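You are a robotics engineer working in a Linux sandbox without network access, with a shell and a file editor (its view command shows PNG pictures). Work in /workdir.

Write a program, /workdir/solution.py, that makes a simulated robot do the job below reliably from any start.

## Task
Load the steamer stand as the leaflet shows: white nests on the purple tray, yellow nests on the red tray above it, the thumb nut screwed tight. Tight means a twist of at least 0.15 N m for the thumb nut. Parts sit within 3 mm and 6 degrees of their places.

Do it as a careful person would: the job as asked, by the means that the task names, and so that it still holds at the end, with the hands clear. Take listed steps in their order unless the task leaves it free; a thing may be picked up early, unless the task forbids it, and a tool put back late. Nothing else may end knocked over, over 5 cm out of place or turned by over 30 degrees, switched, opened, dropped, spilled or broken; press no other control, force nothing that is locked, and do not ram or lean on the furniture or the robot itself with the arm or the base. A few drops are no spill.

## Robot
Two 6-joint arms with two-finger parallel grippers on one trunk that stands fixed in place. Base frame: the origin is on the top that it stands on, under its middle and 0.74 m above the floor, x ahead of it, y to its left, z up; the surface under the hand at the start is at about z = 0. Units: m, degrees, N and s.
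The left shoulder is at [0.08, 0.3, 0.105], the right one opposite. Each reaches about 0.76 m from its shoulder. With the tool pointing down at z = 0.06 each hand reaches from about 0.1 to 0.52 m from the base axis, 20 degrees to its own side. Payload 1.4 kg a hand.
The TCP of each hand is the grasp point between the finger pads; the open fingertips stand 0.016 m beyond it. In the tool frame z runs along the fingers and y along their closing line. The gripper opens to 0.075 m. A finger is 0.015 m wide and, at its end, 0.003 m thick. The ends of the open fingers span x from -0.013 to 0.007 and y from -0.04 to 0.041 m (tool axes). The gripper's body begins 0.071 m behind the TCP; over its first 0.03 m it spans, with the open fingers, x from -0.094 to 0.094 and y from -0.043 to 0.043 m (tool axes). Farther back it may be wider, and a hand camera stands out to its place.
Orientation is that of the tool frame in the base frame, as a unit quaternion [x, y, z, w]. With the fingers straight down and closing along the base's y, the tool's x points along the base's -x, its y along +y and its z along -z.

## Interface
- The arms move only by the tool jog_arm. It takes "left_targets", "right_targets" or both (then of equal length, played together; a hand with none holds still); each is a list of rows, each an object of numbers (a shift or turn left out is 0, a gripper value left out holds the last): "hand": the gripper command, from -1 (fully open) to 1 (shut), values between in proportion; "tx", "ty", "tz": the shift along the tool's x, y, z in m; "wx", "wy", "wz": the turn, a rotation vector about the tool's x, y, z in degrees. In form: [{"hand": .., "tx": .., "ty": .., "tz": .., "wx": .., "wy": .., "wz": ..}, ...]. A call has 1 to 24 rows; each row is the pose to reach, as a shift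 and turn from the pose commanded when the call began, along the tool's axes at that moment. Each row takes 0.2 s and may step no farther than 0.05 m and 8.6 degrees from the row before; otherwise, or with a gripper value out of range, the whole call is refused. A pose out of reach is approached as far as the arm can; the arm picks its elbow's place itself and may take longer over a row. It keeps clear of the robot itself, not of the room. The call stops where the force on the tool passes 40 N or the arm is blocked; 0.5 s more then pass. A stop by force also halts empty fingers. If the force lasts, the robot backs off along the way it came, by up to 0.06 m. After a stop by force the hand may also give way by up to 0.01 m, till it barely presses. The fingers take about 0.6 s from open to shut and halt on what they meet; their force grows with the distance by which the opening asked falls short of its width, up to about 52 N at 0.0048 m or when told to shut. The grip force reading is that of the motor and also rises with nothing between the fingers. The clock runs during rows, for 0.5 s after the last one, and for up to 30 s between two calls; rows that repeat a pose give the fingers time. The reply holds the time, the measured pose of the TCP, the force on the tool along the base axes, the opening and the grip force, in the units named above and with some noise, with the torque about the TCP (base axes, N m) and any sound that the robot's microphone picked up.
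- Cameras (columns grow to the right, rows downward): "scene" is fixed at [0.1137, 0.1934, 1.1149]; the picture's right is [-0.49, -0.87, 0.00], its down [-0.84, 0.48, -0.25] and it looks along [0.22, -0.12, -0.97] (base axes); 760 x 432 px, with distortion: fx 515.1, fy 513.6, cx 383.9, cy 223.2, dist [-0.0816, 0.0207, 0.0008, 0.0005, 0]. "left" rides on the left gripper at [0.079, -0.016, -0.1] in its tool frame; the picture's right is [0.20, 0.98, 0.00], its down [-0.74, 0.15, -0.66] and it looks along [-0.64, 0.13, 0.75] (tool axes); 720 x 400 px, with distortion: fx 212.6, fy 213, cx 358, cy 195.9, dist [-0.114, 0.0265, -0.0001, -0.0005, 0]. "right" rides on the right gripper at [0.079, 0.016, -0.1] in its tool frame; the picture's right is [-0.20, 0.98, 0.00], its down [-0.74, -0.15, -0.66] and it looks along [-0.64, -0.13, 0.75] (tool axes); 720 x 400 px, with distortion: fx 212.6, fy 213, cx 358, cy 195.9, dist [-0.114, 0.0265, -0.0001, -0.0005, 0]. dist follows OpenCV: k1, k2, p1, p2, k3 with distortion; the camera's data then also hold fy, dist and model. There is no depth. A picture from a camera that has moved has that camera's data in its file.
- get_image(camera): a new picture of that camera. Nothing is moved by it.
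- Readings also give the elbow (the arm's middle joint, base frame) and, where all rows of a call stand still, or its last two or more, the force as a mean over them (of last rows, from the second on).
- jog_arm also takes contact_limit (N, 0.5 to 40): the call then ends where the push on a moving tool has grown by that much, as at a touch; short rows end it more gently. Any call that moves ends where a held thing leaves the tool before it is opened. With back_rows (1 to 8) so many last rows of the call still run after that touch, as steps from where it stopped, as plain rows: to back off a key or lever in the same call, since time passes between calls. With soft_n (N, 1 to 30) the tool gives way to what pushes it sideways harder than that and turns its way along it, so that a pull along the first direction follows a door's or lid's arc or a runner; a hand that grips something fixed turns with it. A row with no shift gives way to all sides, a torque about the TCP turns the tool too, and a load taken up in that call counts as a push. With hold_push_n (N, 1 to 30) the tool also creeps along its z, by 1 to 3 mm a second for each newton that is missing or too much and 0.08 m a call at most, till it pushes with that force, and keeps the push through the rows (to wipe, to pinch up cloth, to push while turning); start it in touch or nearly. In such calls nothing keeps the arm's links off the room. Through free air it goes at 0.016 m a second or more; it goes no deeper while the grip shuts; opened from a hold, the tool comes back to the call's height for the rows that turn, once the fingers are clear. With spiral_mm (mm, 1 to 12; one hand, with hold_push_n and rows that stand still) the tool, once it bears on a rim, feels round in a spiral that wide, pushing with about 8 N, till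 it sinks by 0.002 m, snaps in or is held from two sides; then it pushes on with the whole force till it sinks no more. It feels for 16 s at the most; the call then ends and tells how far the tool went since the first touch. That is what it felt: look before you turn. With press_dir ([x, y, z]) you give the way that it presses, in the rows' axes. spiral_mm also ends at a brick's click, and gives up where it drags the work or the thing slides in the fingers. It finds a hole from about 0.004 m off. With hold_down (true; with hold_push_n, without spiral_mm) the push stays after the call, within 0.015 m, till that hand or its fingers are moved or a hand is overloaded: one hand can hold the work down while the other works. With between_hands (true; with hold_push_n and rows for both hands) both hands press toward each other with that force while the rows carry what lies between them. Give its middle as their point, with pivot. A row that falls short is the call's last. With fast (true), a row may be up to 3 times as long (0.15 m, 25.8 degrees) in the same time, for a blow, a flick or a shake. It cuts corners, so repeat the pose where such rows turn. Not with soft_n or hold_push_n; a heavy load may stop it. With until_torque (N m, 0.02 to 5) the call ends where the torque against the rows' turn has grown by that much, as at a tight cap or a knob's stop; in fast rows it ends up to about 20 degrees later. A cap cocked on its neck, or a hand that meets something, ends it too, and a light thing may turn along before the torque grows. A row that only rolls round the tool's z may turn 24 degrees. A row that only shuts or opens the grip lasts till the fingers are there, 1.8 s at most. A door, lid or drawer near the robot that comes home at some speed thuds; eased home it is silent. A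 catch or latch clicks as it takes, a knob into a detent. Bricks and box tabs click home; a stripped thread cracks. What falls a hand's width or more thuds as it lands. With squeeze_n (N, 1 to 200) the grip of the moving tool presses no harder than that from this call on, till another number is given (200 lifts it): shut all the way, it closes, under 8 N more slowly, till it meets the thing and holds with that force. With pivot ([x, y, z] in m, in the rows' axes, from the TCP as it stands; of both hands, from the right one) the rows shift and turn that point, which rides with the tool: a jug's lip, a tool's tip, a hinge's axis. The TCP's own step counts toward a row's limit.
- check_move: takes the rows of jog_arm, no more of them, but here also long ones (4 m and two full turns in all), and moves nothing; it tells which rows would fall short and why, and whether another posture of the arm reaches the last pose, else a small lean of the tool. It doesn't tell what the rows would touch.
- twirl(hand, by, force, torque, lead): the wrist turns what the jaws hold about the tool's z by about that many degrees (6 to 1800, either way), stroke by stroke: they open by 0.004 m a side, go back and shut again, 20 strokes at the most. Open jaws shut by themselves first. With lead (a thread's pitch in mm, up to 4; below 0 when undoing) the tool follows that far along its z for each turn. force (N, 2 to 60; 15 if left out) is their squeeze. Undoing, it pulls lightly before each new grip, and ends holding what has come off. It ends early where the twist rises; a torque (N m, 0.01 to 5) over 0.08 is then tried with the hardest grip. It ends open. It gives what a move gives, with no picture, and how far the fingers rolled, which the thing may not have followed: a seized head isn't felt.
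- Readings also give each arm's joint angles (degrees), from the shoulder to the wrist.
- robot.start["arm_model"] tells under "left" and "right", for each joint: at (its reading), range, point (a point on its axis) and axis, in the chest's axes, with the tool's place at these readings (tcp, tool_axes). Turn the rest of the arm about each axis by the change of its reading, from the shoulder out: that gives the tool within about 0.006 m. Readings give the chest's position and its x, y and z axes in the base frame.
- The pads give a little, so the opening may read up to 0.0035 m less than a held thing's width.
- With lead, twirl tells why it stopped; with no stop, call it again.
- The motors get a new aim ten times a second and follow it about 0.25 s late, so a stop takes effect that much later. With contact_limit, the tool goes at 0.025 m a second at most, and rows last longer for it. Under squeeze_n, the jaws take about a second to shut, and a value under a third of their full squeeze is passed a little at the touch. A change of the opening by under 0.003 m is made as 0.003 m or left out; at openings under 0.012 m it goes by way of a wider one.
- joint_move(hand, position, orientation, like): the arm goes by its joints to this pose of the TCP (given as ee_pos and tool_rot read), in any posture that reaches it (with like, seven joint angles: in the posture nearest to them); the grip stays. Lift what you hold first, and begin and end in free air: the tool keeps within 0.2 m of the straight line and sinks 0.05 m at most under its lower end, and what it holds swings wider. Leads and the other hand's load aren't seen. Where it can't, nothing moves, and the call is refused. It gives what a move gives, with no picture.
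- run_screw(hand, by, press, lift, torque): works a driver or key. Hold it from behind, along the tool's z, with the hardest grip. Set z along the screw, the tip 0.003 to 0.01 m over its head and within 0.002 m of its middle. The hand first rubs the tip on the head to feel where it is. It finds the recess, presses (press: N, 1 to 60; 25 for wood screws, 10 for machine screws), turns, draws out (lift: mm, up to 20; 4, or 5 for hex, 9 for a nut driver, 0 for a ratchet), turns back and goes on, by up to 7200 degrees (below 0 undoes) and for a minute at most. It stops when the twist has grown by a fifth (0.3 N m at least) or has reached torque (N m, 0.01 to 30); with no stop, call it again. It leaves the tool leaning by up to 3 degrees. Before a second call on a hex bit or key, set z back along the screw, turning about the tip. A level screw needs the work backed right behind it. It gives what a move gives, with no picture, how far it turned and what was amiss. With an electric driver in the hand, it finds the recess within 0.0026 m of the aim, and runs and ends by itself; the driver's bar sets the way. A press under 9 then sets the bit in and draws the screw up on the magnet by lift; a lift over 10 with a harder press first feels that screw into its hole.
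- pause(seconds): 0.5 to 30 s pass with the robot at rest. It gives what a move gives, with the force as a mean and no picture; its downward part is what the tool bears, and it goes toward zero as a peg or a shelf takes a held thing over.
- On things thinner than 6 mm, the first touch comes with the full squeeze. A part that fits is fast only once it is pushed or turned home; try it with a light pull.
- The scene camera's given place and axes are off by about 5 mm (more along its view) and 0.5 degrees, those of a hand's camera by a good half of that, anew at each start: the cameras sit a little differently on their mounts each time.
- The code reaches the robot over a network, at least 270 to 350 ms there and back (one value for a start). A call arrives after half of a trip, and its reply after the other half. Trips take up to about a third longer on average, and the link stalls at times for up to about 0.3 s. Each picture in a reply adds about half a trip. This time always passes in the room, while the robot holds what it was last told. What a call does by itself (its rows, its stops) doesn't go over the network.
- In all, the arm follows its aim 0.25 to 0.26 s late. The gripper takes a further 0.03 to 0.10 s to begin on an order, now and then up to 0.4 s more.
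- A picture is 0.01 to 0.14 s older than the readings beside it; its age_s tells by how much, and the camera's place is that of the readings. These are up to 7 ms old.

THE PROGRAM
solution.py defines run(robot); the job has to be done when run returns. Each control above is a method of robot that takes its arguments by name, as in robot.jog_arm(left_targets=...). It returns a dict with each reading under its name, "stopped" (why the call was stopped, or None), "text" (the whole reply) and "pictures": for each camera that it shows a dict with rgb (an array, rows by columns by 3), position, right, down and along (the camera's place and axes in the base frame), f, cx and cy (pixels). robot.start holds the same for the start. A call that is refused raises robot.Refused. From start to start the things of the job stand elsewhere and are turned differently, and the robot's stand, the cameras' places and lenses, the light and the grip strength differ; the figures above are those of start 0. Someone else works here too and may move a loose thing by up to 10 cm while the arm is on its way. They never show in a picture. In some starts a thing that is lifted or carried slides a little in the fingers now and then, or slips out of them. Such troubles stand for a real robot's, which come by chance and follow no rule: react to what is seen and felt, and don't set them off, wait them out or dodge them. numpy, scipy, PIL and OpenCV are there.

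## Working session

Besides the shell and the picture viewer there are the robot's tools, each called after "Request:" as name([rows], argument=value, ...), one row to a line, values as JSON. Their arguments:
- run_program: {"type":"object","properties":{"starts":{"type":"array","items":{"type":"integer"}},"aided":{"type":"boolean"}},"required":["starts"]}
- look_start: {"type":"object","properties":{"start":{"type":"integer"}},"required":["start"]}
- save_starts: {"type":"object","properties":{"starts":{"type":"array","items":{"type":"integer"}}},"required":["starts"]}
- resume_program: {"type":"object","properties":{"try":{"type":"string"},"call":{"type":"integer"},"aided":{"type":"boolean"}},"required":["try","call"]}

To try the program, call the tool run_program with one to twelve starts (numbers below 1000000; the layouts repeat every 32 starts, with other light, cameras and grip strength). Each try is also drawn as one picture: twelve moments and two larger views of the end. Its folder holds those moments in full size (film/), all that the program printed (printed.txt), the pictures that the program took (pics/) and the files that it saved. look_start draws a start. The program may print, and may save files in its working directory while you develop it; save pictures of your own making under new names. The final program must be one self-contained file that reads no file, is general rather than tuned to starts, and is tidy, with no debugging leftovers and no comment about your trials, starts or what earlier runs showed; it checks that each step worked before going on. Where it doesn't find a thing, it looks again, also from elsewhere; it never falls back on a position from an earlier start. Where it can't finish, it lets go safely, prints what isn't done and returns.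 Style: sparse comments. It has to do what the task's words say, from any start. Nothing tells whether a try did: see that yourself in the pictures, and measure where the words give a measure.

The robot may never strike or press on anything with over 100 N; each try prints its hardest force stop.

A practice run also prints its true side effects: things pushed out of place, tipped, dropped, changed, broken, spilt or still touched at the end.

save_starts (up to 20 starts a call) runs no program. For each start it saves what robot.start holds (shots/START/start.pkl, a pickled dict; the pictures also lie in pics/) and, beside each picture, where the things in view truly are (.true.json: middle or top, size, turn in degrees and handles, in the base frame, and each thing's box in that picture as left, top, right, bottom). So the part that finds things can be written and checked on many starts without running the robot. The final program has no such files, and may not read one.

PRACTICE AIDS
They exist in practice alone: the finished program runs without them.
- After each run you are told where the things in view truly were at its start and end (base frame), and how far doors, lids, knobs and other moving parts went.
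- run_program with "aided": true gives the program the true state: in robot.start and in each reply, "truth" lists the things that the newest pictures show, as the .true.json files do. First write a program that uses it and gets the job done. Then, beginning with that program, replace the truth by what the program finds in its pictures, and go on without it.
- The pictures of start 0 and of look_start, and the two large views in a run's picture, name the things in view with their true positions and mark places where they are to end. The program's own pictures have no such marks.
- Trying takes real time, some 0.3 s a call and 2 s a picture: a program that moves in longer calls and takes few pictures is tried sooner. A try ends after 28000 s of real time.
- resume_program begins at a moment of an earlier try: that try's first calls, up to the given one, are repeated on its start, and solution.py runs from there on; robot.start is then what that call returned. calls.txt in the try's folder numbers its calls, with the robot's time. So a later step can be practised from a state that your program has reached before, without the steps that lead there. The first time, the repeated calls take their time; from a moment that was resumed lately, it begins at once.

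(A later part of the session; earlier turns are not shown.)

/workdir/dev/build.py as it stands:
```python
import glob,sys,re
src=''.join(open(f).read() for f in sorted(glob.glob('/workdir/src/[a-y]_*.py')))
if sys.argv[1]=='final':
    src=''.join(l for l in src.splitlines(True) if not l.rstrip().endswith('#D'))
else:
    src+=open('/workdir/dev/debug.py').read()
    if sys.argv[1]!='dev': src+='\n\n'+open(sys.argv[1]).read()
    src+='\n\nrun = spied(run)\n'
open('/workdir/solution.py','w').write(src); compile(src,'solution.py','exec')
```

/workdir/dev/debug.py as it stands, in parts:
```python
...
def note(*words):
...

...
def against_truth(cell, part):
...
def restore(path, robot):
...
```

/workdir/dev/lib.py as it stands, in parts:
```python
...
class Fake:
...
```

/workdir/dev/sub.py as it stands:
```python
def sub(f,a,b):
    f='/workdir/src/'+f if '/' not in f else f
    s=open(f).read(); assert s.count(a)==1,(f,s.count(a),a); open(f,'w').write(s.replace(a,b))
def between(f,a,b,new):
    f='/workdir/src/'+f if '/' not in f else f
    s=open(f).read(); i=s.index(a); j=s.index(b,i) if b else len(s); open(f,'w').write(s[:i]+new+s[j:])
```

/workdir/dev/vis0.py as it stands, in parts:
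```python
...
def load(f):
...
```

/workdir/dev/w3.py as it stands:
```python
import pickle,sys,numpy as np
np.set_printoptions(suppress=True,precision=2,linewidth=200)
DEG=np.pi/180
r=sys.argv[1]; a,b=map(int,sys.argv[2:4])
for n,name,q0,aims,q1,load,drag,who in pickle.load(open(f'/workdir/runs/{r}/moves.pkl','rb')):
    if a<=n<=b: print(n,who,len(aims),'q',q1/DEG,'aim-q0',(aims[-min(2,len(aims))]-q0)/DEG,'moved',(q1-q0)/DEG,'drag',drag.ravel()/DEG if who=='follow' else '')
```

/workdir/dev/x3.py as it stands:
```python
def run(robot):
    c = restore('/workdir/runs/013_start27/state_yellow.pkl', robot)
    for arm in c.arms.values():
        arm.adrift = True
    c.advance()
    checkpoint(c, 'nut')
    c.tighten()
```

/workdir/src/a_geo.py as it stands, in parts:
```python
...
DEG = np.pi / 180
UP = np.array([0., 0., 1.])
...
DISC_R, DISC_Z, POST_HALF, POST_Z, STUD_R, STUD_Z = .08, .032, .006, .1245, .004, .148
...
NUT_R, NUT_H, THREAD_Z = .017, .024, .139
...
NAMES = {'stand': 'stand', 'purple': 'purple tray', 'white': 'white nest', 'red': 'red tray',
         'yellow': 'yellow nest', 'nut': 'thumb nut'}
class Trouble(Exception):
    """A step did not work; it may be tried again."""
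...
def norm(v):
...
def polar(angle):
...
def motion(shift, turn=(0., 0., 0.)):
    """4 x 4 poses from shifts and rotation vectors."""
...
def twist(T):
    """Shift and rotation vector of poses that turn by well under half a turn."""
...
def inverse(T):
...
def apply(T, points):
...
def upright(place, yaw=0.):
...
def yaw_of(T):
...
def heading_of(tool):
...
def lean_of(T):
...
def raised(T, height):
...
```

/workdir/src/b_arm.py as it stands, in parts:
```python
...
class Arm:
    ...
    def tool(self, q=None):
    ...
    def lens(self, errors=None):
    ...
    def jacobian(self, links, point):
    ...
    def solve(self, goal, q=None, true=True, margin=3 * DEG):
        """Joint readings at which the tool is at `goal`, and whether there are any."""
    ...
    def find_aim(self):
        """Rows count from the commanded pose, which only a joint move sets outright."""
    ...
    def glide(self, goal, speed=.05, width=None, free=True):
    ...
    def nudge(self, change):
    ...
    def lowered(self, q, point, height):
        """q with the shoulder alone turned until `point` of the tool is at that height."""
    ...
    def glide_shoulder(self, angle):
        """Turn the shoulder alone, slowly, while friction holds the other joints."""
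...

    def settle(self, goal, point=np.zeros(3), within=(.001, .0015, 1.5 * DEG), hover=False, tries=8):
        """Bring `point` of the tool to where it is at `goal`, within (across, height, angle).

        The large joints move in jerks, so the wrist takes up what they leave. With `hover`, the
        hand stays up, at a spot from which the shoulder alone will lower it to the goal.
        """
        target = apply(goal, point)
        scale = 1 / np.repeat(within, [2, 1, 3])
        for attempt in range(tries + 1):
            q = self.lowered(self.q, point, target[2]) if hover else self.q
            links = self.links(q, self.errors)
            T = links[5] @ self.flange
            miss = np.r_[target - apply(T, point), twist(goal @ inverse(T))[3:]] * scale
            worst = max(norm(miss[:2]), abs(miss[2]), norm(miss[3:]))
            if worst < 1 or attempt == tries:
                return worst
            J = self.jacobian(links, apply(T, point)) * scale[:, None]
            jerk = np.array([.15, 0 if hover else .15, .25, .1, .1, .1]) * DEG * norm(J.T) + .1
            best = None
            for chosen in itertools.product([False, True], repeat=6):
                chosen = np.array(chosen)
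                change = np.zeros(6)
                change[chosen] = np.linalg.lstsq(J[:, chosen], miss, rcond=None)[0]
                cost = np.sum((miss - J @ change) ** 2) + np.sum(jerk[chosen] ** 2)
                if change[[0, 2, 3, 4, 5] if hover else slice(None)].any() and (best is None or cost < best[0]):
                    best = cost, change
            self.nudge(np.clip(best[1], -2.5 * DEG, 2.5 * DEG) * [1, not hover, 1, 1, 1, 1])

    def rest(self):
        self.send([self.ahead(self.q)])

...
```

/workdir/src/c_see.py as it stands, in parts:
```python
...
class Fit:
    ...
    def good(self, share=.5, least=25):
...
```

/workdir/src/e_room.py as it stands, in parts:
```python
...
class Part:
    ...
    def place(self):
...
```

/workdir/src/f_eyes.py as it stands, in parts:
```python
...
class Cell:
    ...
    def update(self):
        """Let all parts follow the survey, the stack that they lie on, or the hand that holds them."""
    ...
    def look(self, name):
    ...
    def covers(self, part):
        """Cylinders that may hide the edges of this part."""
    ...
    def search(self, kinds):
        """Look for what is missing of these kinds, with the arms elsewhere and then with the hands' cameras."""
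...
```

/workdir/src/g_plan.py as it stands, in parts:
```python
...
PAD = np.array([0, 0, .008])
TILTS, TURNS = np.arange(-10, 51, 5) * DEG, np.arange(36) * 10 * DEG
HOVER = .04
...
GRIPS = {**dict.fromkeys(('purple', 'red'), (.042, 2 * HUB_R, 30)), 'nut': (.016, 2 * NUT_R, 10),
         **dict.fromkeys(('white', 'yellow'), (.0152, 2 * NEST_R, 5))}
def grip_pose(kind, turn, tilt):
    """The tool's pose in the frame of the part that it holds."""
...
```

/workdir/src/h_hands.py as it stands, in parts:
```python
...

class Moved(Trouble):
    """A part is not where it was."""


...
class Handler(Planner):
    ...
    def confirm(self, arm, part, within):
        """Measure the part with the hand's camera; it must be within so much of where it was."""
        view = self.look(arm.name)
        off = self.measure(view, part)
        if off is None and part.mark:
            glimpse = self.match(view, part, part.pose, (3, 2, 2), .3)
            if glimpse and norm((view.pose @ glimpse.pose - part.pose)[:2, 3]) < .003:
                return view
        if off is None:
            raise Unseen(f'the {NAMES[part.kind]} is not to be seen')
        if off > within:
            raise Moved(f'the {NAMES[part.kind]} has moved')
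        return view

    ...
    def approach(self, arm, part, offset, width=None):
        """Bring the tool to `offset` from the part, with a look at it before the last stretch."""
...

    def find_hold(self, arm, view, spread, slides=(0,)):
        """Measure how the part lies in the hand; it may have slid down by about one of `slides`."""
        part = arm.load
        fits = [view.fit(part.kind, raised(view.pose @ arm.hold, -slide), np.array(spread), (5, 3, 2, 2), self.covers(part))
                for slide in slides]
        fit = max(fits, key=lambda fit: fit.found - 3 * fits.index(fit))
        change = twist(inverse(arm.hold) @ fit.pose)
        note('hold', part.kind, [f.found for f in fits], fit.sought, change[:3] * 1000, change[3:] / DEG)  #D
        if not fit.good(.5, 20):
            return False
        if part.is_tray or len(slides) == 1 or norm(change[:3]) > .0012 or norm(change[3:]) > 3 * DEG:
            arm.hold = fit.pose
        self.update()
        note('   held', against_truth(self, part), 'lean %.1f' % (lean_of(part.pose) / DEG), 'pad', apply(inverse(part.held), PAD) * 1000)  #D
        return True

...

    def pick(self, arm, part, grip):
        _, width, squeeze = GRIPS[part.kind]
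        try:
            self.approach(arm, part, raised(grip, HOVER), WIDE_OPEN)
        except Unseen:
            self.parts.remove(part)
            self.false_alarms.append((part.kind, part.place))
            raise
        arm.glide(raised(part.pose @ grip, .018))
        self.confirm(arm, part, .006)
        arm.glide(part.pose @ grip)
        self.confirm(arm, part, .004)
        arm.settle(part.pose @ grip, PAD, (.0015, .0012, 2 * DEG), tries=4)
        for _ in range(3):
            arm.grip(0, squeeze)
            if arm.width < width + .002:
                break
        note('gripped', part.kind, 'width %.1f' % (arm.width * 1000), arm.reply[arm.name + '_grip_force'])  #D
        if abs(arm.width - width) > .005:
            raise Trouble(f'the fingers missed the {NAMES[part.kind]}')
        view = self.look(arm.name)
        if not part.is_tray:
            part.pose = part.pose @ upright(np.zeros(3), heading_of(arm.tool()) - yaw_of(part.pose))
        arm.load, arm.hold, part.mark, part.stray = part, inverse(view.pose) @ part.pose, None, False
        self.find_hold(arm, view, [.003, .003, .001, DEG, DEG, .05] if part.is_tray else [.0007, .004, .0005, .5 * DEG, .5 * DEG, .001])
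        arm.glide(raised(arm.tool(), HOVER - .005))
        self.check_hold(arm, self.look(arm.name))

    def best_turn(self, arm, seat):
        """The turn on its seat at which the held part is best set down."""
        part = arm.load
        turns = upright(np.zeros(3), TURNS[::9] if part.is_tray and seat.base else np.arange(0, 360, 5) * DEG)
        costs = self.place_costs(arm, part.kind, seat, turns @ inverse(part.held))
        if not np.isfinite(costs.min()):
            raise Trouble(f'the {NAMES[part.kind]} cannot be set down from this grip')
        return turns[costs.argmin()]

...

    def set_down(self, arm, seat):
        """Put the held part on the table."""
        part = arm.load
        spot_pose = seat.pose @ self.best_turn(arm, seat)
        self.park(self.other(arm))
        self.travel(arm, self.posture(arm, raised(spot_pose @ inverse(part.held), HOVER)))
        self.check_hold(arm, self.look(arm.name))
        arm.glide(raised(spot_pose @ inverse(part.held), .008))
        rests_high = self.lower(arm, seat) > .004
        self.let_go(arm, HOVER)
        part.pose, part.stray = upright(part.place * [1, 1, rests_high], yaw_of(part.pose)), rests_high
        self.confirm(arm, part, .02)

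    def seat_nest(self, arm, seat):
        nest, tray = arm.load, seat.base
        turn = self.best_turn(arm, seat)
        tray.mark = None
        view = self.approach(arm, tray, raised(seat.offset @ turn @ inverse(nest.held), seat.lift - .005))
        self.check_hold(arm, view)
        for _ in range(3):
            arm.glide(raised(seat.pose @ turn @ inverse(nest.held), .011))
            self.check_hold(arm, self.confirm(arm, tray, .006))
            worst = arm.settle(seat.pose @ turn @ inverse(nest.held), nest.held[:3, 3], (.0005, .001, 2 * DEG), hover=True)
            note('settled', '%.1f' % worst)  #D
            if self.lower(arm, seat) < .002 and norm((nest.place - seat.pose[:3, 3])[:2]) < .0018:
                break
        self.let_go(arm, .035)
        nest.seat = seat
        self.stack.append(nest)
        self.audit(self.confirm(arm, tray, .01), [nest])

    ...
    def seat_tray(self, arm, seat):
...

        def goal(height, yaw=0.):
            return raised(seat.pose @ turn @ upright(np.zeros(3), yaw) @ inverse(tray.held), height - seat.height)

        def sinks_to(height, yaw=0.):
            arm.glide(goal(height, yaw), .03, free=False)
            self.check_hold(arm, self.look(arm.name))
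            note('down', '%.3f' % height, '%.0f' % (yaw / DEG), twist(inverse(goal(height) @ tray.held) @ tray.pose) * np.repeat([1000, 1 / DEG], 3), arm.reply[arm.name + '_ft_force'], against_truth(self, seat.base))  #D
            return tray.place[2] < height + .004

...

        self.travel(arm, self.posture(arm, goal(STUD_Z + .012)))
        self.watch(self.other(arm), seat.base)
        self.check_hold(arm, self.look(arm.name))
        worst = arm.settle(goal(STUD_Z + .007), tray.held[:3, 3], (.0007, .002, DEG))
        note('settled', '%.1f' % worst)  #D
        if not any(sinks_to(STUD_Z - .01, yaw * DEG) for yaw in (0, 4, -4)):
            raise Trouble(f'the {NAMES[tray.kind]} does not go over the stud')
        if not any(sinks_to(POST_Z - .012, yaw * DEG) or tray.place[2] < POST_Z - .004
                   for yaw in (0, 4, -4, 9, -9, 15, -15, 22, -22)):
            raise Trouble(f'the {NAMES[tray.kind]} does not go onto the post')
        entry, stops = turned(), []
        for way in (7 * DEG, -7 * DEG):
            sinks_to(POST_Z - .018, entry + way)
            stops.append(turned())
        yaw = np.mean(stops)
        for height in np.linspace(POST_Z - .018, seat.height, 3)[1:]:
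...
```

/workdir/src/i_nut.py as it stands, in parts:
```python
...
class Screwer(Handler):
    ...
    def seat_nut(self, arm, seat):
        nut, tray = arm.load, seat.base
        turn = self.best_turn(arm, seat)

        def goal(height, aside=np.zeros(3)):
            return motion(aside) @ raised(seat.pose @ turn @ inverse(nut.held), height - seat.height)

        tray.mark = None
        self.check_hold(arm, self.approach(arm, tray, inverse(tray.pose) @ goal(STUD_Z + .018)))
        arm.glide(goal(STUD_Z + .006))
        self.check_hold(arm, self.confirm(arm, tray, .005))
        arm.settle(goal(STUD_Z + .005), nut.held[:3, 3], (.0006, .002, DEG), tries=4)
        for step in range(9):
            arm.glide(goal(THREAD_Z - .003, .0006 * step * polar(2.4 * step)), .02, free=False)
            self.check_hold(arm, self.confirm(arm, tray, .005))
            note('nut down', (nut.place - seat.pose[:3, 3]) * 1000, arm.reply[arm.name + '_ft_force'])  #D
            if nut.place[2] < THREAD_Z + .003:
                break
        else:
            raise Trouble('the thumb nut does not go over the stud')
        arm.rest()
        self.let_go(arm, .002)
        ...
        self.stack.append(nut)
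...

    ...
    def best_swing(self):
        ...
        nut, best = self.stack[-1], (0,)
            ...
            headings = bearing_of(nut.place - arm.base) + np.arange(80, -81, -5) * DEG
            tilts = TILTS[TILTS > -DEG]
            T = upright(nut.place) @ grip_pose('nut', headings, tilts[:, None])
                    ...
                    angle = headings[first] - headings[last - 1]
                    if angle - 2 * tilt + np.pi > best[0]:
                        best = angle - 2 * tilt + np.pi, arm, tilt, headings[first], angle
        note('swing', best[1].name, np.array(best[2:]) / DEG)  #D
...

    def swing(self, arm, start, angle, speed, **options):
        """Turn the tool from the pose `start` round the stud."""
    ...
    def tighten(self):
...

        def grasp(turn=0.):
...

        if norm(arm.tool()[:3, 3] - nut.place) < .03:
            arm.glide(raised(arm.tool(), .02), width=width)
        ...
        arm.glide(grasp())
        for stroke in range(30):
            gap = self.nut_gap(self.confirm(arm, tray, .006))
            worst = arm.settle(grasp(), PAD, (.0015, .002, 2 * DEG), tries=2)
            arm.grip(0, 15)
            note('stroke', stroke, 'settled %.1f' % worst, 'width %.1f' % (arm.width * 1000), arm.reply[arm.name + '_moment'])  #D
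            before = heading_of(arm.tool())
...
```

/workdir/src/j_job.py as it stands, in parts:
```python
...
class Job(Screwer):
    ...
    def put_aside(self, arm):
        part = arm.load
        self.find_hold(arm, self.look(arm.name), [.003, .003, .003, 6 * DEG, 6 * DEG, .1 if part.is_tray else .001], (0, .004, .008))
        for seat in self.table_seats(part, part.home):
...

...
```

```bash
cd /workdir && grep -v "match\|travel" runs/015_start27/notes.txt | cut -c1-150 | head -42; python dev/pics.py 015_start27:12,14,18,20,24,40
```

```text
   0.0 #0 plan nut [[2.5]] [[8.3]] 0 0
   0.0 #0 chosen right tilt 25 cost 2.5 [ 0.24 -0.14  0.  ] -> [0.27 0.   0.13]
 697.5 #3 measured right nut off 1.8 sightings 1 TRUE [0.234, -0.139, 0.012] err [ 1.65 -0.73  0.04] yaw -82/0 tilt 0
 700.4 #5 measured right nut off 1.1 sightings 2 TRUE [0.234, -0.139, 0.012] err [ 1.43 -0.54 -0.03] yaw -82/-0 tilt 0
 702.8 #7 measured right nut off 0.8 sightings 3 TRUE [0.234, -0.139, 0.012] err [ 1.42 -0.41 -0.19] yaw -82/-0 tilt 0
 705.2 #9 measured right nut off 0.8 sightings 4 TRUE [0.234, -0.139, 0.012] err [ 1.5  -0.36 -0.25] yaw -82/-0 tilt 0
 711.2 #11 gripped nut width 33.1 13.2
 711.2 #12 hold nut [28] 60 [0.49 0.91 0.26] [ 0.02  0.08 -0.  ]
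 714.0 #14 hold nut [40, 40, 26] 60 [0.41 0.74 0.26] [-1.15 -0.04  0.  ]
 714.0 #14    held TRUE [0.234, -0.138, 0.049] err [ 2.1   0.21 -0.72] yaw -82/80 tilt 0 lean 0.4 pad [ 1.42  0.84 17.02]
 718.7 #16 measured right red off 0.7 sightings 1 TRUE [0.269, 0.004, 0.107] err [1.33 0.83 0.17] yaw -99/171 tilt 0
 721.5 #18 measured right red off 0.4 sightings 2 TRUE [0.269, 0.004, 0.107] err [1.19 0.69 0.2 ] yaw -99/171 tilt 0
 721.5 #18 hold nut [58, 38, 18] 58 [0.33 0.9  0.45] [-0.33  0.88  0.  ]
 721.5 #18    held TRUE [0.268, 0.008, 0.18] err [ 0.85 -1.3  -0.57] yaw -106/56 tilt 0 lean 0.2 pad [ 1.42  0.84 17.  ]
 724.0 #20 measured right red off 0.8 sightings 3 TRUE [0.269, 0.004, 0.107] err [1.36 0.48 0.22] yaw -99/170 tilt 0
 724.0 #20 hold nut [50, 50, 14] 59 [0.39 0.99 0.42] [ 0.11  0.14 -0.  ]
 724.0 #20    held TRUE [0.268, 0.007, 0.166] err [ 1.85 -1.79 -0.69] yaw -106/56 tilt 0 lean 0.3 pad [ 1.41  0.84 17.03]
 730.3 #24 measured right red off 1.0 sightings 4 TRUE [0.269, 0.004, 0.107] err [1.57 0.26 0.19] yaw -99/170 tilt 0
 730.3 #24 hold nut [51, 52, 13] 60 [0.41 0.84 0.35] [-0.09  0.14  0.  ]
 730.3 #24    held TRUE [0.269, 0.008, 0.16] err [ 2.26 -1.57 -0.81] yaw -107/55 tilt 2 lean 1.7 pad [ 1.41  0.85 17.07]
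 730.3 #24 nut down [ 0.91  2.47 15.01] [0.6, 0.9, 4.7]
 732.8 #26 measured right red off 0.6 sightings 5 TRUE [0.269, 0.004, 0.107] err [1.37 0.33 0.14] yaw -99/170 tilt 0
 732.8 #26 hold nut [50, 52, 16] 60 [0.44 0.84 0.33] [-0.3  0.1 -0. ]
 732.8 #26    held TRUE [0.269, 0.008, 0.16] err [ 1.25 -0.73 -0.82] yaw -107/56 tilt 1 lean 1.7 pad [ 1.4   0.85 17.05]
 732.8 #26 nut down [ 0.1   3.22 15.04] [-0.6, -2.4, 1.6]
 735.2 #28 measured right red off 0.2 sightings 6 TRUE [0.269, 0.004, 0.107] err [1.33 0.31 0.1 ] yaw -99/170 tilt 0
 735.2 #28 hold nut [49, 50, 13] 60 [ 0.41  0.73 -0.  ] [-0.49  1.35  0.  ]
 735.2 #28    held TRUE [0.269, 0.009, 0.16] err [ 2.23 -1.08 -1.24] yaw -106/56 tilt 1 lean 1.9 pad [ 1.4   0.85 17.05]
 735.2 #28 nut down [ 1.16  3.94 14.67] [0.4, -0.7, 2.4]
 737.9 #30 measured right red off 0.1 sightings 7 TRUE [0.269, 0.004, 0.107] err [1.31 0.31 0.07] yaw -99/170 tilt 0
 737.9 #30 hold nut [50, 50, 13] 60 [ 0.39  0.71 -0.06] [-0.77  1.38 -0.  ]
 737.9 #30    held TRUE [0.269, 0.009, 0.16] err [ 2.37 -0.81 -1.25] yaw -107/56 tilt 1 lean 1.9 pad [ 1.4   0.85 17.04]
 737.9 #30 nut down [ 1.32  4.2  14.69] [-2.4, -2.9, 0.5]
 740.6 #32 measured right red off 0.6 sightings 8 TRUE [0.269, 0.004, 0.107] err [1.21 0.31 0.04] yaw -99/170 tilt 0
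 740.6 #32 hold nut [46, 47, 20] 60 [ 0.33  0.76 -0.15] [-0.95  1.14 -0.  ]
 740.6 #32    held TRUE [0.269, 0.009, 0.16] err [ 1.89 -0.62 -1.22] yaw -107/55 tilt 2 lean 2.0 pad [ 1.4   0.85 17.04]
 740.6 #32 nut down [ 1.01  4.37 14.74] [0.8, 0.2, 3.9]
 743.2 #34 measured right red off 1.6 sightings 9 TRUE [0.269, 0.004, 0.107] err [1.32 0.24 0.05] yaw -99/170 tilt 0
 743.2 #34 hold nut [46, 46, 17] 60 [ 0.38  0.64 -0.11] [-0.81  1.43  0.  ]
 743.2 #34    held TRUE [0.27, 0.009, 0.16] err [ 2.77 -1.46 -1.26] yaw -106/56 tilt 2 lean 2.0 pad [ 1.39  0.85 17.08]
 743.2 #34 nut down [ 2.65  3.68 14.7 ] [-2.1, -0.5, 0.9]
 745.9 #36 measured right red off 1.0 sightings 10 TRUE [0.269, 0.004, 0.107] err [1.19 0.29 0.03] yaw -99/170 tilt 0
```

View /workdir/dev/m1.png

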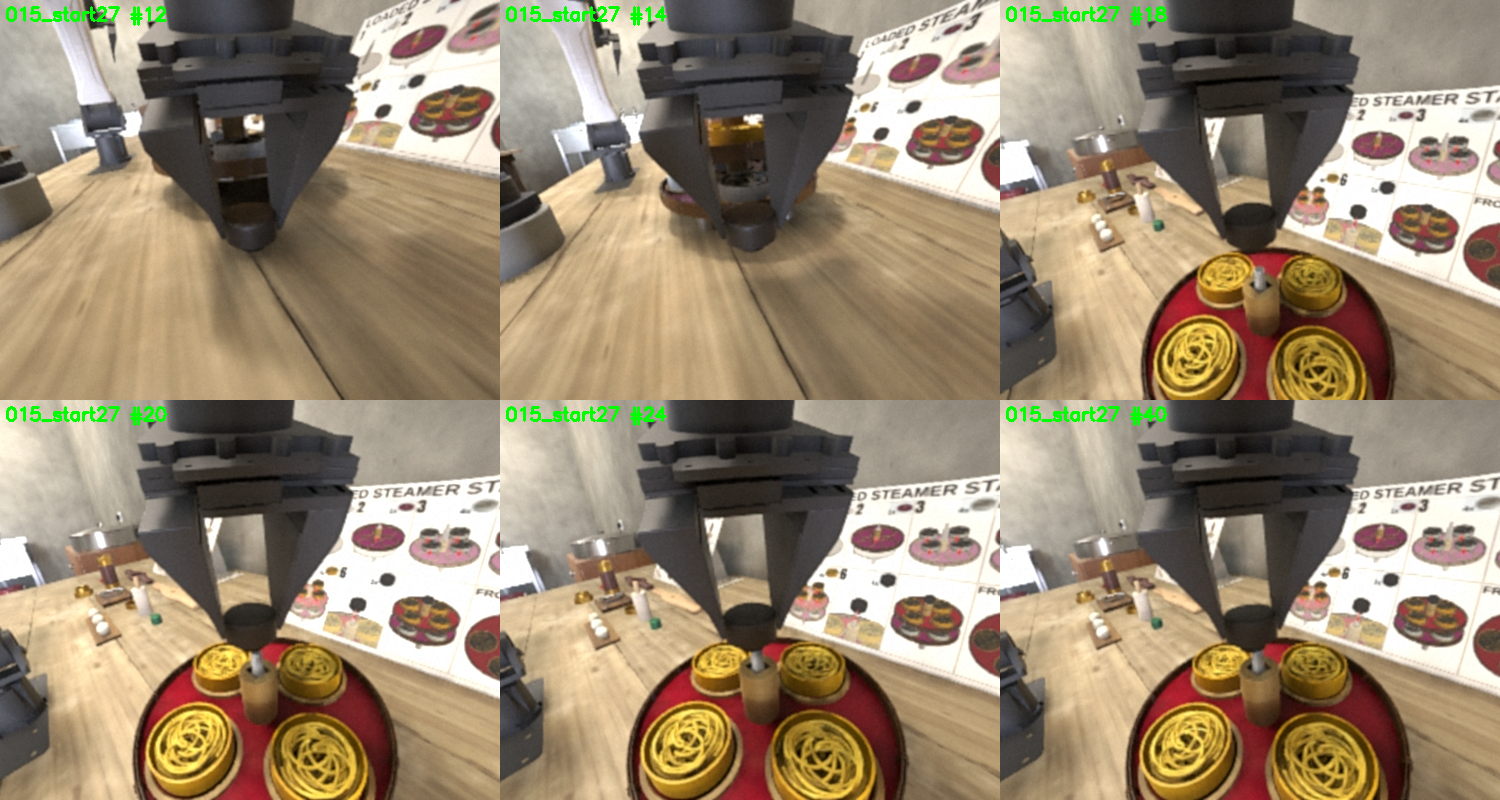

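```bash
cd /workdir && python - <<'EOF'
import re,glob,numpy as np
for f in sorted(glob.glob('runs/01[123]_*/notes.txt')):
    L=open(f).read().splitlines(); last=''
    for i,l in enumerate(L):
        if 'chosen' in l: tilt=l.split('tilt')[1].split()[0]
        m=re.search(r'hold (\w+) .*\[([^\]]*)\] \[([^\]]*)\]$',l)
        if m:
            v=np.array(m.group(2).split(),float)
            if np.linalg.norm(v)>2.6: print(f[5:16],'tilt',tilt,l[7:100],'\n      before',last[18:150],'\n      after ',L[i+1][18:150])
        if 'held TRUE' in l: last=l
EOF
```

```text
011_start14 tilt 40 #84 hold purple 178 260 [-2.82 -0.61  0.12] [-0.73  3.57 -0.48] 
      before  TRUE [0.364, -0.234, 0.159] err [ 1.8  -3.    0.96] yaw 89/-1 tilt 0 lean 0.3 pad [ 0.21 -0.23 41.67] 
      after   TRUE [0.365, -0.232, 0.143] err [ 2.25 -3.35  0.53] yaw 89/-1 tilt 2 lean 2.2 pad [ 0.43 -0.13 41.66]
011_start3/ tilt 40 #73 hold purple 230 275 [ 0.28  0.08 -4.58] [-0.37 -0.96  2.12] 
      before  TRUE [0.251, 0.309, 0.025] err [3.77 1.34 0.18] yaw -27/64 tilt 0 lean 0.1 pad [ 0.66  0.06 42.29] 
      after   TRUE [0.25, 0.309, 0.054] err [3.2  1.09 0.12] yaw -25/66 tilt 1 lean 1.0 pad [ 1.17 -0.35 46.85]
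013_start15 tilt 10 #417 hold yellow [61, 61, 56] 72 [-0.72 -0.55 -4.72] [-0.94 -0.14 -0.  ] 
      before d TRUE [0.317, -0.097, 0.045] err [ 1.31  1.26 -0.1 ] yaw 147/-50 tilt 0 lean 0.2 pad [ 0.35 -0.01 15.21] 
      after  d TRUE [0.351, 0.128, 0.119] err [3.71 2.73 1.03] yaw 118/-79 tilt 1 lean 0.9 pad [ 1.1   0.18 19.83]
013_start3/ tilt 30 #338 hold yellow [67] 71 [-0.48  2.56 -0.17] [0.22 0.73 0.  ] 
      before d TRUE [0.288, 0.067, 0.106] err [ 2.79  4.15 -1.12] yaw 103/12 tilt 1 lean 0.2 pad [-0.08 -2.13 14.49] 
      after  d TRUE [0.606, -0.194, 0.009] err [ 3.33  4.91 -0.04] yaw -67/-0 tilt 0 lean 0.9 pad [ 1.52 -2.04 12.76]
013_start3/ tilt 15 #395 hold yellow [50, 49, 50] 72 [-0.41 -0.31 -5.16] [-0.23 -0.31 -0.  ] 
      before d TRUE [0.346, 0.128, 0.097] err [2.73 3.88 0.84] yaw 96/-91 tilt 0 lean 1.4 pad [ 0.39 -0.19 14.54] 
      after  d TRUE [0.345, 0.129, 0.125] err [1.94 4.26 1.44] yaw 97/-91 tilt 0 lean 2.0 pad [ 0.91  0.05 19.7 ]
013_start8/ tilt 40 #108 hold purple [211, 211, 63] 276 [-2.15  3.94  0.48] [ 4.31  2.54 -4.64] 
      before d TRUE [0.319, -0.144, 0.136] err [-7.46 -2.55  1.51] yaw 7/7 tilt 0 lean 0.4 pad [ 0.67 -0.44 41.91] 
      after  d TRUE [0.319, -0.145, 0.135] err [-7.32 -1.69  0.25] yaw 7/6 tilt 1 lean 1.2 pad [ 1.2  -1.09 41.72]
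013_start8/ tilt 40 #110 hold purple [193, 193, 39] 270 [-2.41  3.56  0.41] [ 3.97  2.77 -4.56] 
      before d TRUE [0.319, -0.145, 0.135] err [-7.32 -1.69  0.25] yaw 7/6 tilt 1 lean 1.2 pad [ 1.2  -1.09 41.72] 
      after  d TRUE [0.319, -0.145, 0.135] err [-7.37 -1.5  -0.13] yaw 7/7 tilt 1 lean 1.0 pad [ 1.84 -1.56 41.66]
013_start8/ tilt 40 #112 hold purple [199, 51, 38] 264 [ 1.71 -2.24  0.  ] [-2.77 -2.11 -0.57] 
      before d TRUE [0.319, -0.145, 0.135] err [-7.37 -1.5  -0.13] yaw 7/7 tilt 1 lean 1.0 pad [ 1.84 -1.56 41.66] 
      after  d TRUE [0.32, -0.147, 0.179] err [-7.43 -2.35  1.7 ] yaw 6/6 tilt 2 lean 2.1 pad [ 1.67 -1.32 41.6 ]
```

```bash
cd /workdir && cat > /tmp/e5.py <<'EOF'
exec(open('/workdir/dev/sub.py').read())
between('h_hands.py', "    def find_hold(self", "    def pick(self", '''    def find_hold(self, arm, view):
        """Measure how the part lies in the hand: the fingers centre it, and it may slide down or swivel."""
        part = arm.load
        loose = [.003, .003, .003, 4 * DEG, 4 * DEG, .1 if part.is_tray else .001]
        for spread in [loose] if part.is_tray else [[.0001, .003, .002, .2 * DEG, .2 * DEG, .001], loose]:
            fits = [view.fit(part.kind, raised(view.pose @ arm.hold, -slide), np.array(spread), (5, 3, 2, 2), self.covers(part))
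                    for slide in (0, .004, .008)]
            fit = max(fits, key=lambda fit: fit.found - 3 * fits.index(fit))
            change = twist(inverse(arm.hold) @ fit.pose)  #D
            note('hold', part.kind, [f.found for f in fits], fit.sought, change[:3] * 1000, change[3:] / DEG)  #D
            if fit.good(.5, 20):
                arm.hold = fit.pose
                self.update()
                note('   held', against_truth(self, part), 'lean %.1f' % (lean_of(part.pose) / DEG), 'pad', apply(inverse(part.held), PAD) * 1000)  #D
                return True
        return False

    def check_hold(self, arm, view):
        if not self.find_hold(arm, view) and (arm.load.kind != 'nut' or abs(arm.width - 2 * NUT_R) > .003):
            raise Trouble(f'the {NAMES[arm.load.kind]} is not seen in the hand')

''')
between('h_hands.py', "        view = self.look(arm.name)\n        if not part.is_tray:", "    def best_turn", '''        if not part.is_tray:
            part.pose = part.pose @ upright(np.zeros(3), heading_of(arm.tool()) - yaw_of(part.pose))
        held = inverse(arm.tool()) @ part.pose
        held[1, 3] -= apply(held, GRIPS[part.kind][0] * UP)[1]
        arm.load, arm.hold, part.mark, part.stray = part, inverse(arm.lens()) @ held, None, False
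        arm.glide(raised(arm.tool(), HOVER - .005))
        self.check_hold(arm, self.look(arm.name))

''')
sub('h_hands.py', """    def set_down(self""", '''    def start_on_stud(self, arm, goal):
        """Line the held part up with the stud and lower it. Gives whether it went over the tip."""
        part = arm.load
        arm.settle(goal, part.held[:3, 3], (.0005, .001, 1.5 * DEG), hover=True)
        arm.glide_shoulder(arm.lowered(arm.q, part.held[:3, 3], STUD_Z - .009)[1])
        self.check_hold(arm, self.look(arm.name))
        note('on stud', (part.place - (goal @ part.held)[:3, 3]) * 1000, arm.reply[arm.name + '_ft_force'])  #D
        return part.place[2] < STUD_Z - .0035

    def set_down(self''')
between('h_hands.py', "        def goal(height, yaw=0.):", "        def sinks_to", '''        def goal(height, yaw=0., aside=np.zeros(3)):
            return motion(aside) @ raised(seat.pose @ turn @ upright(np.zeros(3), yaw) @ inverse(tray.held), height - seat.height)

''')
between('h_hands.py', "        self.check_hold(arm, self.look(arm.name))\n        worst = arm.settle(goal(STUD_Z + .007)", "        if not any(sinks_to(POST_Z", '''        for aside in 1.5 * SEARCH[:5]:
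            self.check_hold(arm, self.look(arm.name))
            arm.glide(goal(STUD_Z + .008, 0, aside))
            if self.start_on_stud(arm, goal(STUD_Z - .001, 0, aside)):
                break
        else:
            raise Trouble(f'the {NAMES[tray.kind]} does not go over the stud')
''')
sub('h_hands.py', "class Moved(Trouble):", '''SEARCH = .0013 * np.sqrt(np.arange(8))[:, None] * polar(2.4 * np.arange(8))


class Moved(Trouble):''')
sub('h_hands.py', "placing\n\nSEARCH", "placing\n\nSEARCH")
sub('j_job.py', "self.find_hold(arm, self.look(arm.name), [.003, .003, .003, 6 * DEG, 6 * DEG, .1 if part.is_tray else .001], (0, .004, .008))", "self.find_hold(arm, self.look(arm.name))")
between('i_nut.py', "        arm.glide(goal(STUD_Z + .006))", "        arm.rest()", '''        for aside in SEARCH:
            arm.glide(goal(STUD_Z + .007, aside))
            self.check_hold(arm, self.confirm(arm, tray, .005))
            if self.start_on_stud(arm, goal(STUD_Z - .001, aside)):
                break
        else:
            raise Trouble('the thumb nut does not go over the stud')
        arm.glide(goal(THREAD_Z - .002), .02, free=False)
''')
EOF
python /tmp/e5.py; python dev/build.py dev/x3.py
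```

```text
(no output)
```

Request:
resume_program(try="013_start27", call=363, aided=true)

```text
start 27: the program ran to its end; ended at 758 s after 36 calls; force stops 0; side effects: none; picture: runs/016_start27/film.png
truly, at the start (base frame, m): steamer stand middle [0.268, 0.004, 0.074], turned -100.0 degrees; purple lined steaming tray middle [0.25, 0.238, 0.025], turned -71.0 degrees; white noodle nest middle [0.41, 0.001, 0.009], turned 83.0 degrees; white noodle nest middle [0.442, 0.096, 0.009], turned 136.0 degrees; white noodle nest middle [0.431, 0.208, 0.009], turned 162.0 degrees; white noodle nest middle [0.563, 0.257, 0.009], turned 157.0 degrees; red lined steaming tray middle [0.258, -0.37, 0.025], turned 158.0 degrees; yellow noodle nest middle [0.357, -0.172, 0.009], turned 79.0 degrees; yellow noodle nest middle [0.45, -0.184, 0.009], turned 136.0 degrees; yellow noodle nest middle [0.492, -0.292, 0.009], turned 16.0 degrees; yellow noodle nest middle [0.614, -0.381, 0.009], turned -8.0 degrees; thumb nut middle [0.234, -0.139, 0.012], turned -82.0 degrees; plunger cap middle [0.325, 0.41, 0.011], turned 90.0 degrees; plunger peg middle [0.325, 0.485, 0.053], turned 90.0 degrees; stiff dough ball middle [0.215, 0.445, 0.023], turned 90.0 degrees; pale plunger bar middle [0.435, 0.54, 0.008], turned -91.0 degrees
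truly, at the end (base frame, m): purple lined steaming tray middle [0.269, 0.004, 0.057], turned -99.0 degrees; red lined steaming tray middle [0.269, 0.004, 0.107], turned -99.0 degrees; yellow noodle nest middle [0.327, -0.005, 0.097], turned 80.0 degrees; yellow noodle nest middle [0.212, 0.015, 0.097], turned 167.0 degrees; yellow noodle nest middle [0.259, -0.052, 0.097], turned 32.0 degrees; yellow noodle nest middle [0.278, 0.063, 0.097], turned 72.0 degrees; thumb nut middle [0.268, 0.004, 0.151], turned -106.0 degrees; stiff dough ball middle [0.215, 0.565, 0.023], turned 90.0 degrees; stiff dough ball middle [0.215, 0.445, 0.023], turned 90.0 degrees; plunger peg middle [0.325, 0.485, 0.053], turned 90.0 degrees; knurled collar middle [0.325, 0.575, 0.007], turned 90.0 degrees; plunger cap middle [0.325, 0.41, 0.011], turned 90.0 degrees
~~~~~~~~~~~~^^^^^^^^^^^^^^^^^^^^^^^^^
  File "solution.py", line 1374, in posture
    raise OutOfReach(f'the {arm.name} arm cannot reach there')
<run_path>.OutOfReach: the left arm cannot reach there
```

```bash
cd /workdir && grep -v "match\|travel" runs/016_start27/notes.txt | cut -c1-190 | sed -n 7,32p; cat > /tmp/t.py <<'EOF'
exec(open('/workdir/dev/lib.py').read())
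st=pickle.load(open('/workdir/runs/013_start27/log.pkl','rb'))[0]
c=restore('/workdir/runs/016_start27/state_nut.pkl',Fake(st))
nut=c.stack[-1]
for r in (.25,.3,.35,.4):
  for a in [c.arms['left']]:
    p=a.base+r*polar(-.7)+.139*UP; out=[]
    for tilt in range(0,50,5):
        H=-.7+np.arange(-120,121,5)*DEG
        row=[]
        for lift in (0,.02):
            q,ok=a.solve(upright(p+lift*UP)@grip_pose('nut',H,tilt*DEG),margin=4*DEG); row.append(ok.sum()*5)
        out.append('%d:%d/%d'%(tilt,*row))
    print(r,*out)
EOF
python /tmp/t.py
```

```text
 711.2 #11 gripped nut width 33.1 13.5
 713.5 #13 hold nut [41, 41, 16] 59 [ 0.    0.08 -1.32] [-0.03  0.07 -0.  ]
 713.5 #13    held TRUE [0.235, -0.139, 0.048] err [ 2.12  1.58 -1.03] yaw -82/80 tilt 0 lean 0.4 pad [-0.44 -0.08 17.56]
 718.0 #15 measured right red off 0.5 sightings 1 TRUE [0.269, 0.004, 0.107] err [1.79 0.39 0.26] yaw -99/171 tilt 0
 720.9 #17 measured right red off 0.6 sightings 2 TRUE [0.269, 0.004, 0.107] err [1.42 0.53 0.2 ] yaw -99/170 tilt 0
 720.9 #17 hold nut [56, 56, 18] 58 [ 0.   -0.06  0.39] [-0.03  0.05 -0.  ]
 720.9 #17    held TRUE [0.268, 0.006, 0.18] err [ 1.51  0.86 -0.65] yaw -106/56 tilt 0 lean 0.1 pad [-0.46 -0.05 17.08]
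 723.3 #19 measured right red off 0.5 sightings 3 TRUE [0.269, 0.004, 0.107] err [1.52 0.34 0.27] yaw -99/170 tilt 0
 723.3 #19 hold nut [49, 49, 23] 58 [ 0.   -0.02 -0.02] [ 0.01 -0.04 -0.  ]
 723.3 #19    held TRUE [0.268, 0.004, 0.168] err [ 2.06  0.9  -1.57] yaw -106/56 tilt 1 lean 0.4 pad [-0.45 -0.03 17.13]
 739.4 #29 hold nut [56, 57, 18] 58 [ 0.01  0.02 -0.09] [-0.01  0.03  0.  ]
 739.4 #29    held TRUE [0.269, 0.004, 0.153] err [ 2.4   1.22 -0.82] yaw -107/55 tilt 4 lean 3.2 pad [-0.46 -0.04 17.22]
 739.4 #29 on stud [ 0.45  0.37 -6.99] [0.4, 0.9, 0.5]
 746.3 #34 measured right red off 0.5 sightings 4 TRUE [0.269, 0.004, 0.107] err [1.35 0.41 0.26] yaw -99/171 tilt 0
 746.3 #34 gap 76 78 5.99 TRUE [0.268, 0.004, 0.151] err [ 2.34  0.4  -0.75] yaw -106/171 tilt 0 TRUE [0.269, 0.004, 0.107] err [1.35 0.41 0.26] yaw -99/171 tilt 0
 746.3 #34 CHECKPOINT nut after call 34
 746.3 #34 swing left [ 20.    10.41 130.  ]
 757.8 #36 Traceback (most recent call last):
  File "solution.py", line 1906, in run
    body(spy)
    ~~~~^^^^^
  File "solution.py", line 1922, in run
    c.tighten()
    ~~~~~~~~~^^
  File "solution.py", line 1680, in tighten
    self.approach(arm, tray, inverse(tray.pose) @ raised(grasp(), .02), width)
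0.25 0:0/0 5:80/0 10:130/55 15:140/100 20:150/120 25:150/130 30:150/130 35:145/130 40:140/130 45:140/130
0.3 0:0/0 5:0/0 10:125/30 15:140/100 20:150/120 25:150/130 30:150/135 35:150/140 40:150/140 45:150/140
0.35 0:0/0 5:0/0 10:80/0 15:120/80 20:135/110 25:145/125 30:145/130 35:150/135 40:150/140 45:150/140
0.4 0:0/0 5:0/0 10:0/0 15:80/0 20:115/85 25:130/110 30:135/120 35:140/130 40:145/135 45:145/135
```

```bash
cd /workdir && python dev/w3.py 016_start27 18 29; grep -h "settled" runs/013*/notes.txt | awk '{print $NF}' | sort -n | paste -s; python - <<'EOF'
import pickle,collections
for r in ('013_start15','013_start27','013_start3','013_start8'):
    M=pickle.load(open(f'/workdir/runs/{r}/moves.pkl','rb')); out=[];k=0
    for m in M:
        if m[-1]=='nudge': k+=1
        elif k: out.append(k); k=0
    print(r,out)
EOF
```

```text
18 follow 5 q [54.08  9.67 81.75 66.1  88.87 -2.17] aim-q0 [-0.8  -2.2   4.79 -4.01  0.67  0.42] moved [-0.35 -0.88  4.09 -2.86  0.02 -0.04] drag [-0.1  -0.01 -0.17  0.13 -0.11 -0.1   0.05  0.06  0.    0.1   0.24 -0.04]
20 nudge 4 q [54.11  9.78 81.53 66.73 88.8  -2.6 ] aim-q0 [-0.07 -0.17 -0.17  0.98 -0.18 -1.21] moved [-0.08 -0.11  0.16  0.48  0.01 -0.52] drag 
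21 nudge 4 q [54.03  9.74 81.57 66.41 88.78 -2.05] aim-q0 [-0.07 -0.17 -0.17 -1.37 -0.18  1.01] moved [-0.08 -0.04  0.04 -0.32 -0.02  0.55] drag 
22 nudge 4 q [53.95  9.72 81.59 66.38 88.68 -1.94] aim-q0 [-0.07 -0.17 -0.17 -1.13 -0.18  0.87] moved [-0.07 -0.02  0.01 -0.03 -0.1   0.11] drag 
23 nudge 4 q [53.99  9.71 81.6  66.36 88.84 -1.16] aim-q0 [-0.07 -0.17 -0.17 -0.21 -0.18  1.02] moved [ 0.04 -0.01  0.02 -0.02  0.16  0.79] drag 
24 nudge 4 q [54.04  9.83 81.41 66.53 88.76 -1.35] aim-q0 [-0.07 -0.17 -0.17 -0.21 -0.18 -0.75] moved [ 0.05  0.12 -0.19  0.17 -0.08 -0.19] drag 
25 nudge 4 q [53.98  9.74 81.55 66.39 88.71 -1.82] aim-q0 [-0.07 -0.17 -0.17 -0.21 -0.18 -1.11] moved [-0.06 -0.09  0.13 -0.14 -0.05 -0.47] drag 
26 nudge 4 q [53.98  9.75 81.53 66.4  88.74 -1.67] aim-q0 [-0.07 -0.17 -0.17 -0.21 -0.18  0.6 ] moved [-0.    0.01 -0.01  0.01  0.03  0.15] drag 
27 nudge 4 q [53.93  9.73 81.53 66.41 88.74 -1.62] aim-q0 [-0.07 -0.17 -0.17 -0.21 -0.18  0.59] moved [-0.05 -0.02 -0.    0.01 -0.    0.05] drag 
28 glide_shoulder 8 q [53.87 12.16 81.41 66.75 88.86 -1.61] aim-q0 [-0.07  3.37 -0.17 -0.21 -0.18 -0.07] moved [-0.06  2.43 -0.12  0.34  0.12  0.  ] drag 
0.6	0.6	0.7	0.7	0.7	0.7	0.8	0.8	0.8	0.8	0.8	0.8	0.8	0.8	0.8	0.8	0.8	0.9	0.9	0.9	0.9	0.9	0.9	0.9	0.9	1.0	1.0	1.0	1.0	1.0	1.0	1.0	1.0	1.0	1.1	1.2	1.2	1.2	1.2
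013_start15 [1, 8, 1, 3, 1, 4, 3, 4, 8, 4, 1, 6, 1, 4, 1, 1, 4, 3]
013_start27 [4, 2, 2, 2, 2, 1, 1, 2, 4, 8, 1, 8, 1, 4]
013_start3 [1, 1, 2, 2, 1, 2, 3, 3, 2, 1, 2, 6, 4, 1, 1, 3, 2, 4]
013_start8 [8, 2, 2, 5, 2, 8, 1, 6, 8, 2, 2]
```

```bash
cd /workdir && cat > /tmp/e6.py <<'EOF'
exec(open('/workdir/dev/sub.py').read())
between('b_arm.py', "    def settle(self", "    def rest(self", '''    def hover(self, goal, lift):
        """Go to where the shoulder alone will lower the tool by `lift` to the goal."""
        q = self.solve(goal, self.q, margin=DEG)[0]
        self.glide(self.tool(self.lowered(q, np.zeros(3), goal[2, 3] + lift)))

    def settle(self, goal, point, within, hovering=False, tries=6):
        """Bring `point` of the tool to where it is at `goal`, within (across, height, angle).

        The large joints move in jerks, so the wrist takes up what they leave. When hovering, the
        hand stays up, at a spot from which the shoulder alone will lower it to the goal.
        """
        target = apply(goal, point)
        scale = 1 / np.repeat(within, [2, 1, 3])
        for _ in range(tries):
            q = self.lowered(self.q, point, target[2]) if hovering else self.q
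            links = self.links(q, self.errors)
            T = links[5] @ self.flange
            miss = np.r_[target - apply(T, point), twist(goal @ inverse(T))[3:]] * scale
            note('   settle', miss)  #D
            if max(norm(miss[:2]), abs(miss[2]), norm(miss[3:])) < 1:
                return
            J = self.jacobian(links, apply(T, point)) * scale[:, None]
            jerk = np.array([.15, 0 if hovering else .15, .25, .1, .1, .1]) * DEG * norm(J.T) + .1
            options = []
            for chosen in map(np.array, itertools.product([False, True], repeat=6)):
                change = np.zeros(6)
                change[chosen] = np.linalg.lstsq(J[:, chosen], miss, rcond=None)[0]
                options.append((np.sum((miss - J @ change) ** 2) + np.sum(jerk[chosen] ** 2), change))
            change = min(options, key=lambda option: option[0])[1] * [1, not hovering, 1, 1, 1, 1]
            if not change.any():
                return
            self.nudge(change / max(1, np.abs(change).max() / (3 * DEG)))

''')
sub('h_hands.py', "arm.settle(goal, part.held[:3, 3], (.0005, .001, 1.5 * DEG), hover=True)", "arm.settle(goal, part.held[:3, 3], (.0005, .001, 2 * DEG), hovering=True)")
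sub('h_hands.py', """            arm.glide(raised(seat.pose @ turn @ inverse(nest.held), .011))
""", """            arm.hover(seat.pose @ turn @ inverse(nest.held), .011)
""")
sub('h_hands.py', """            worst = arm.settle(seat.pose @ turn @ inverse(nest.held), nest.held[:3, 3], (.0005, .001, 2 * DEG), hover=True)
            note('settled', '%.1f' % worst)  #D
""", """            arm.settle(seat.pose @ turn @ inverse(nest.held), nest.held[:3, 3], (.0005, .001, 2 * DEG), hovering=True)
""")
sub('h_hands.py', "arm.glide(goal(STUD_Z + .008, 0, aside))", "arm.hover(goal(STUD_Z - .001, 0, aside), .009)")
sub('i_nut.py', "arm.glide(goal(STUD_Z + .007, aside))", "arm.hover(goal(STUD_Z - .001, aside), .008)")
sub('i_nut.py', """            worst = arm.settle(grasp(), PAD, (.0015, .002, 2 * DEG), tries=2)
""", """            arm.settle(grasp(), PAD, (.0015, .002, 2 * DEG), tries=2)
""")
sub('i_nut.py', "'settled %.1f' % worst, ", "")
between('i_nut.py', "        if norm(arm.tool()[:3, 3] - nut.place) < .03:", "        for stroke in", """        for hand in self.arms.values():
            if norm(hand.tool()[:3, 3] - nut.place) < .03:
                hand.glide(raised(hand.tool(), .02), width=width)
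        self.approach(arm, tray, inverse(tray.pose) @ raised(grasp(-angle / 2), .02), width)
        arm.glide(grasp(-angle / 2))
        self.swing(arm, grasp(-angle / 2), angle / 2, .22)
""")
sub('i_nut.py', "if angle - 2 * tilt + np.pi > best[0]:\n                        best = angle - 2 * tilt + np.pi,", "if angle - tilt + np.pi > best[0]:\n                        best = angle - tilt + np.pi,")
sub('i_nut.py', "tilts = TILTS[TILTS > -DEG]", "tilts = TILTS[TILTS > 17 * DEG]")
EOF
python /tmp/e6.py; cat > dev/x3.py <<'EOF'
def run(robot):
    c = restore('/workdir/runs/016_start27/state_nut.pkl', robot)
    for arm in c.arms.values():
        arm.adrift = True
        arm.find_aim()
    c.tighten()
EOF
python dev/build.py dev/x3.py
```

```text
(no output)
```

Request:
resume_program(try="016_start27", call=397, aided=true)

```text
start 27: the program ran to its end; ended at 1126 s after 146 calls; force stops 0; side effects: ns knob is still touched; picture: runs/017_start27/film.png
truly, at the start (base frame, m): steamer stand middle [0.268, 0.004, 0.074], turned -100.0 degrees; purple lined steaming tray middle [0.25, 0.238, 0.025], turned -71.0 degrees; white noodle nest middle [0.41, 0.001, 0.009], turned 83.0 degrees; white noodle nest middle [0.442, 0.096, 0.009], turned 136.0 degrees; white noodle nest middle [0.431, 0.208, 0.009], turned 162.0 degrees; white noodle nest middle [0.563, 0.257, 0.009], turned 157.0 degrees; red lined steaming tray middle [0.258, -0.37, 0.025], turned 158.0 degrees; yellow noodle nest middle [0.357, -0.172, 0.009], turned 79.0 degrees; yellow noodle nest middle [0.45, -0.184, 0.009], turned 136.0 degrees; yellow noodle nest middle [0.492, -0.292, 0.009], turned 16.0 degrees; yellow noodle nest middle [0.614, -0.381, 0.009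], turned -8.0 degrees; thumb nut middle [0.234, -0.139, 0.012], turned -82.0 degrees; plunger cap middle [0.325, 0.41, 0.011], turned 90.0 degrees; plunger peg middle [0.325, 0.485, 0.053], turned 90.0 degrees; stiff dough ball middle [0.215, 0.445, 0.023], turned 90.0 degrees; pale plunger bar middle [0.435, 0.54, 0.008], turned -91.0 degrees
truly, at the end (base frame, m): purple lined steaming tray middle [0.269, 0.004, 0.057], turned -99.0 degrees; red lined steaming tray middle [0.269, 0.004, 0.107], turned -99.0 degrees; yellow noodle nest middle [0.327, -0.005, 0.097], turned 80.0 degrees; yellow noodle nest middle [0.212, 0.015, 0.097], turned 167.0 degrees; yellow noodle nest middle [0.259, -0.052, 0.097], turned 32.0 degrees; yellow noodle nest middle [0.278, 0.063, 0.097], turned 72.0 degrees; thumb nut middle [0.268, 0.004, 0.144], turned -126.0 degrees; steamer leaflet middle [0.613, -0.019, 0.133], turned -89.0 degrees; plunger cap middle [0.325, 0.41, 0.011], turned 90.0 degrees
```

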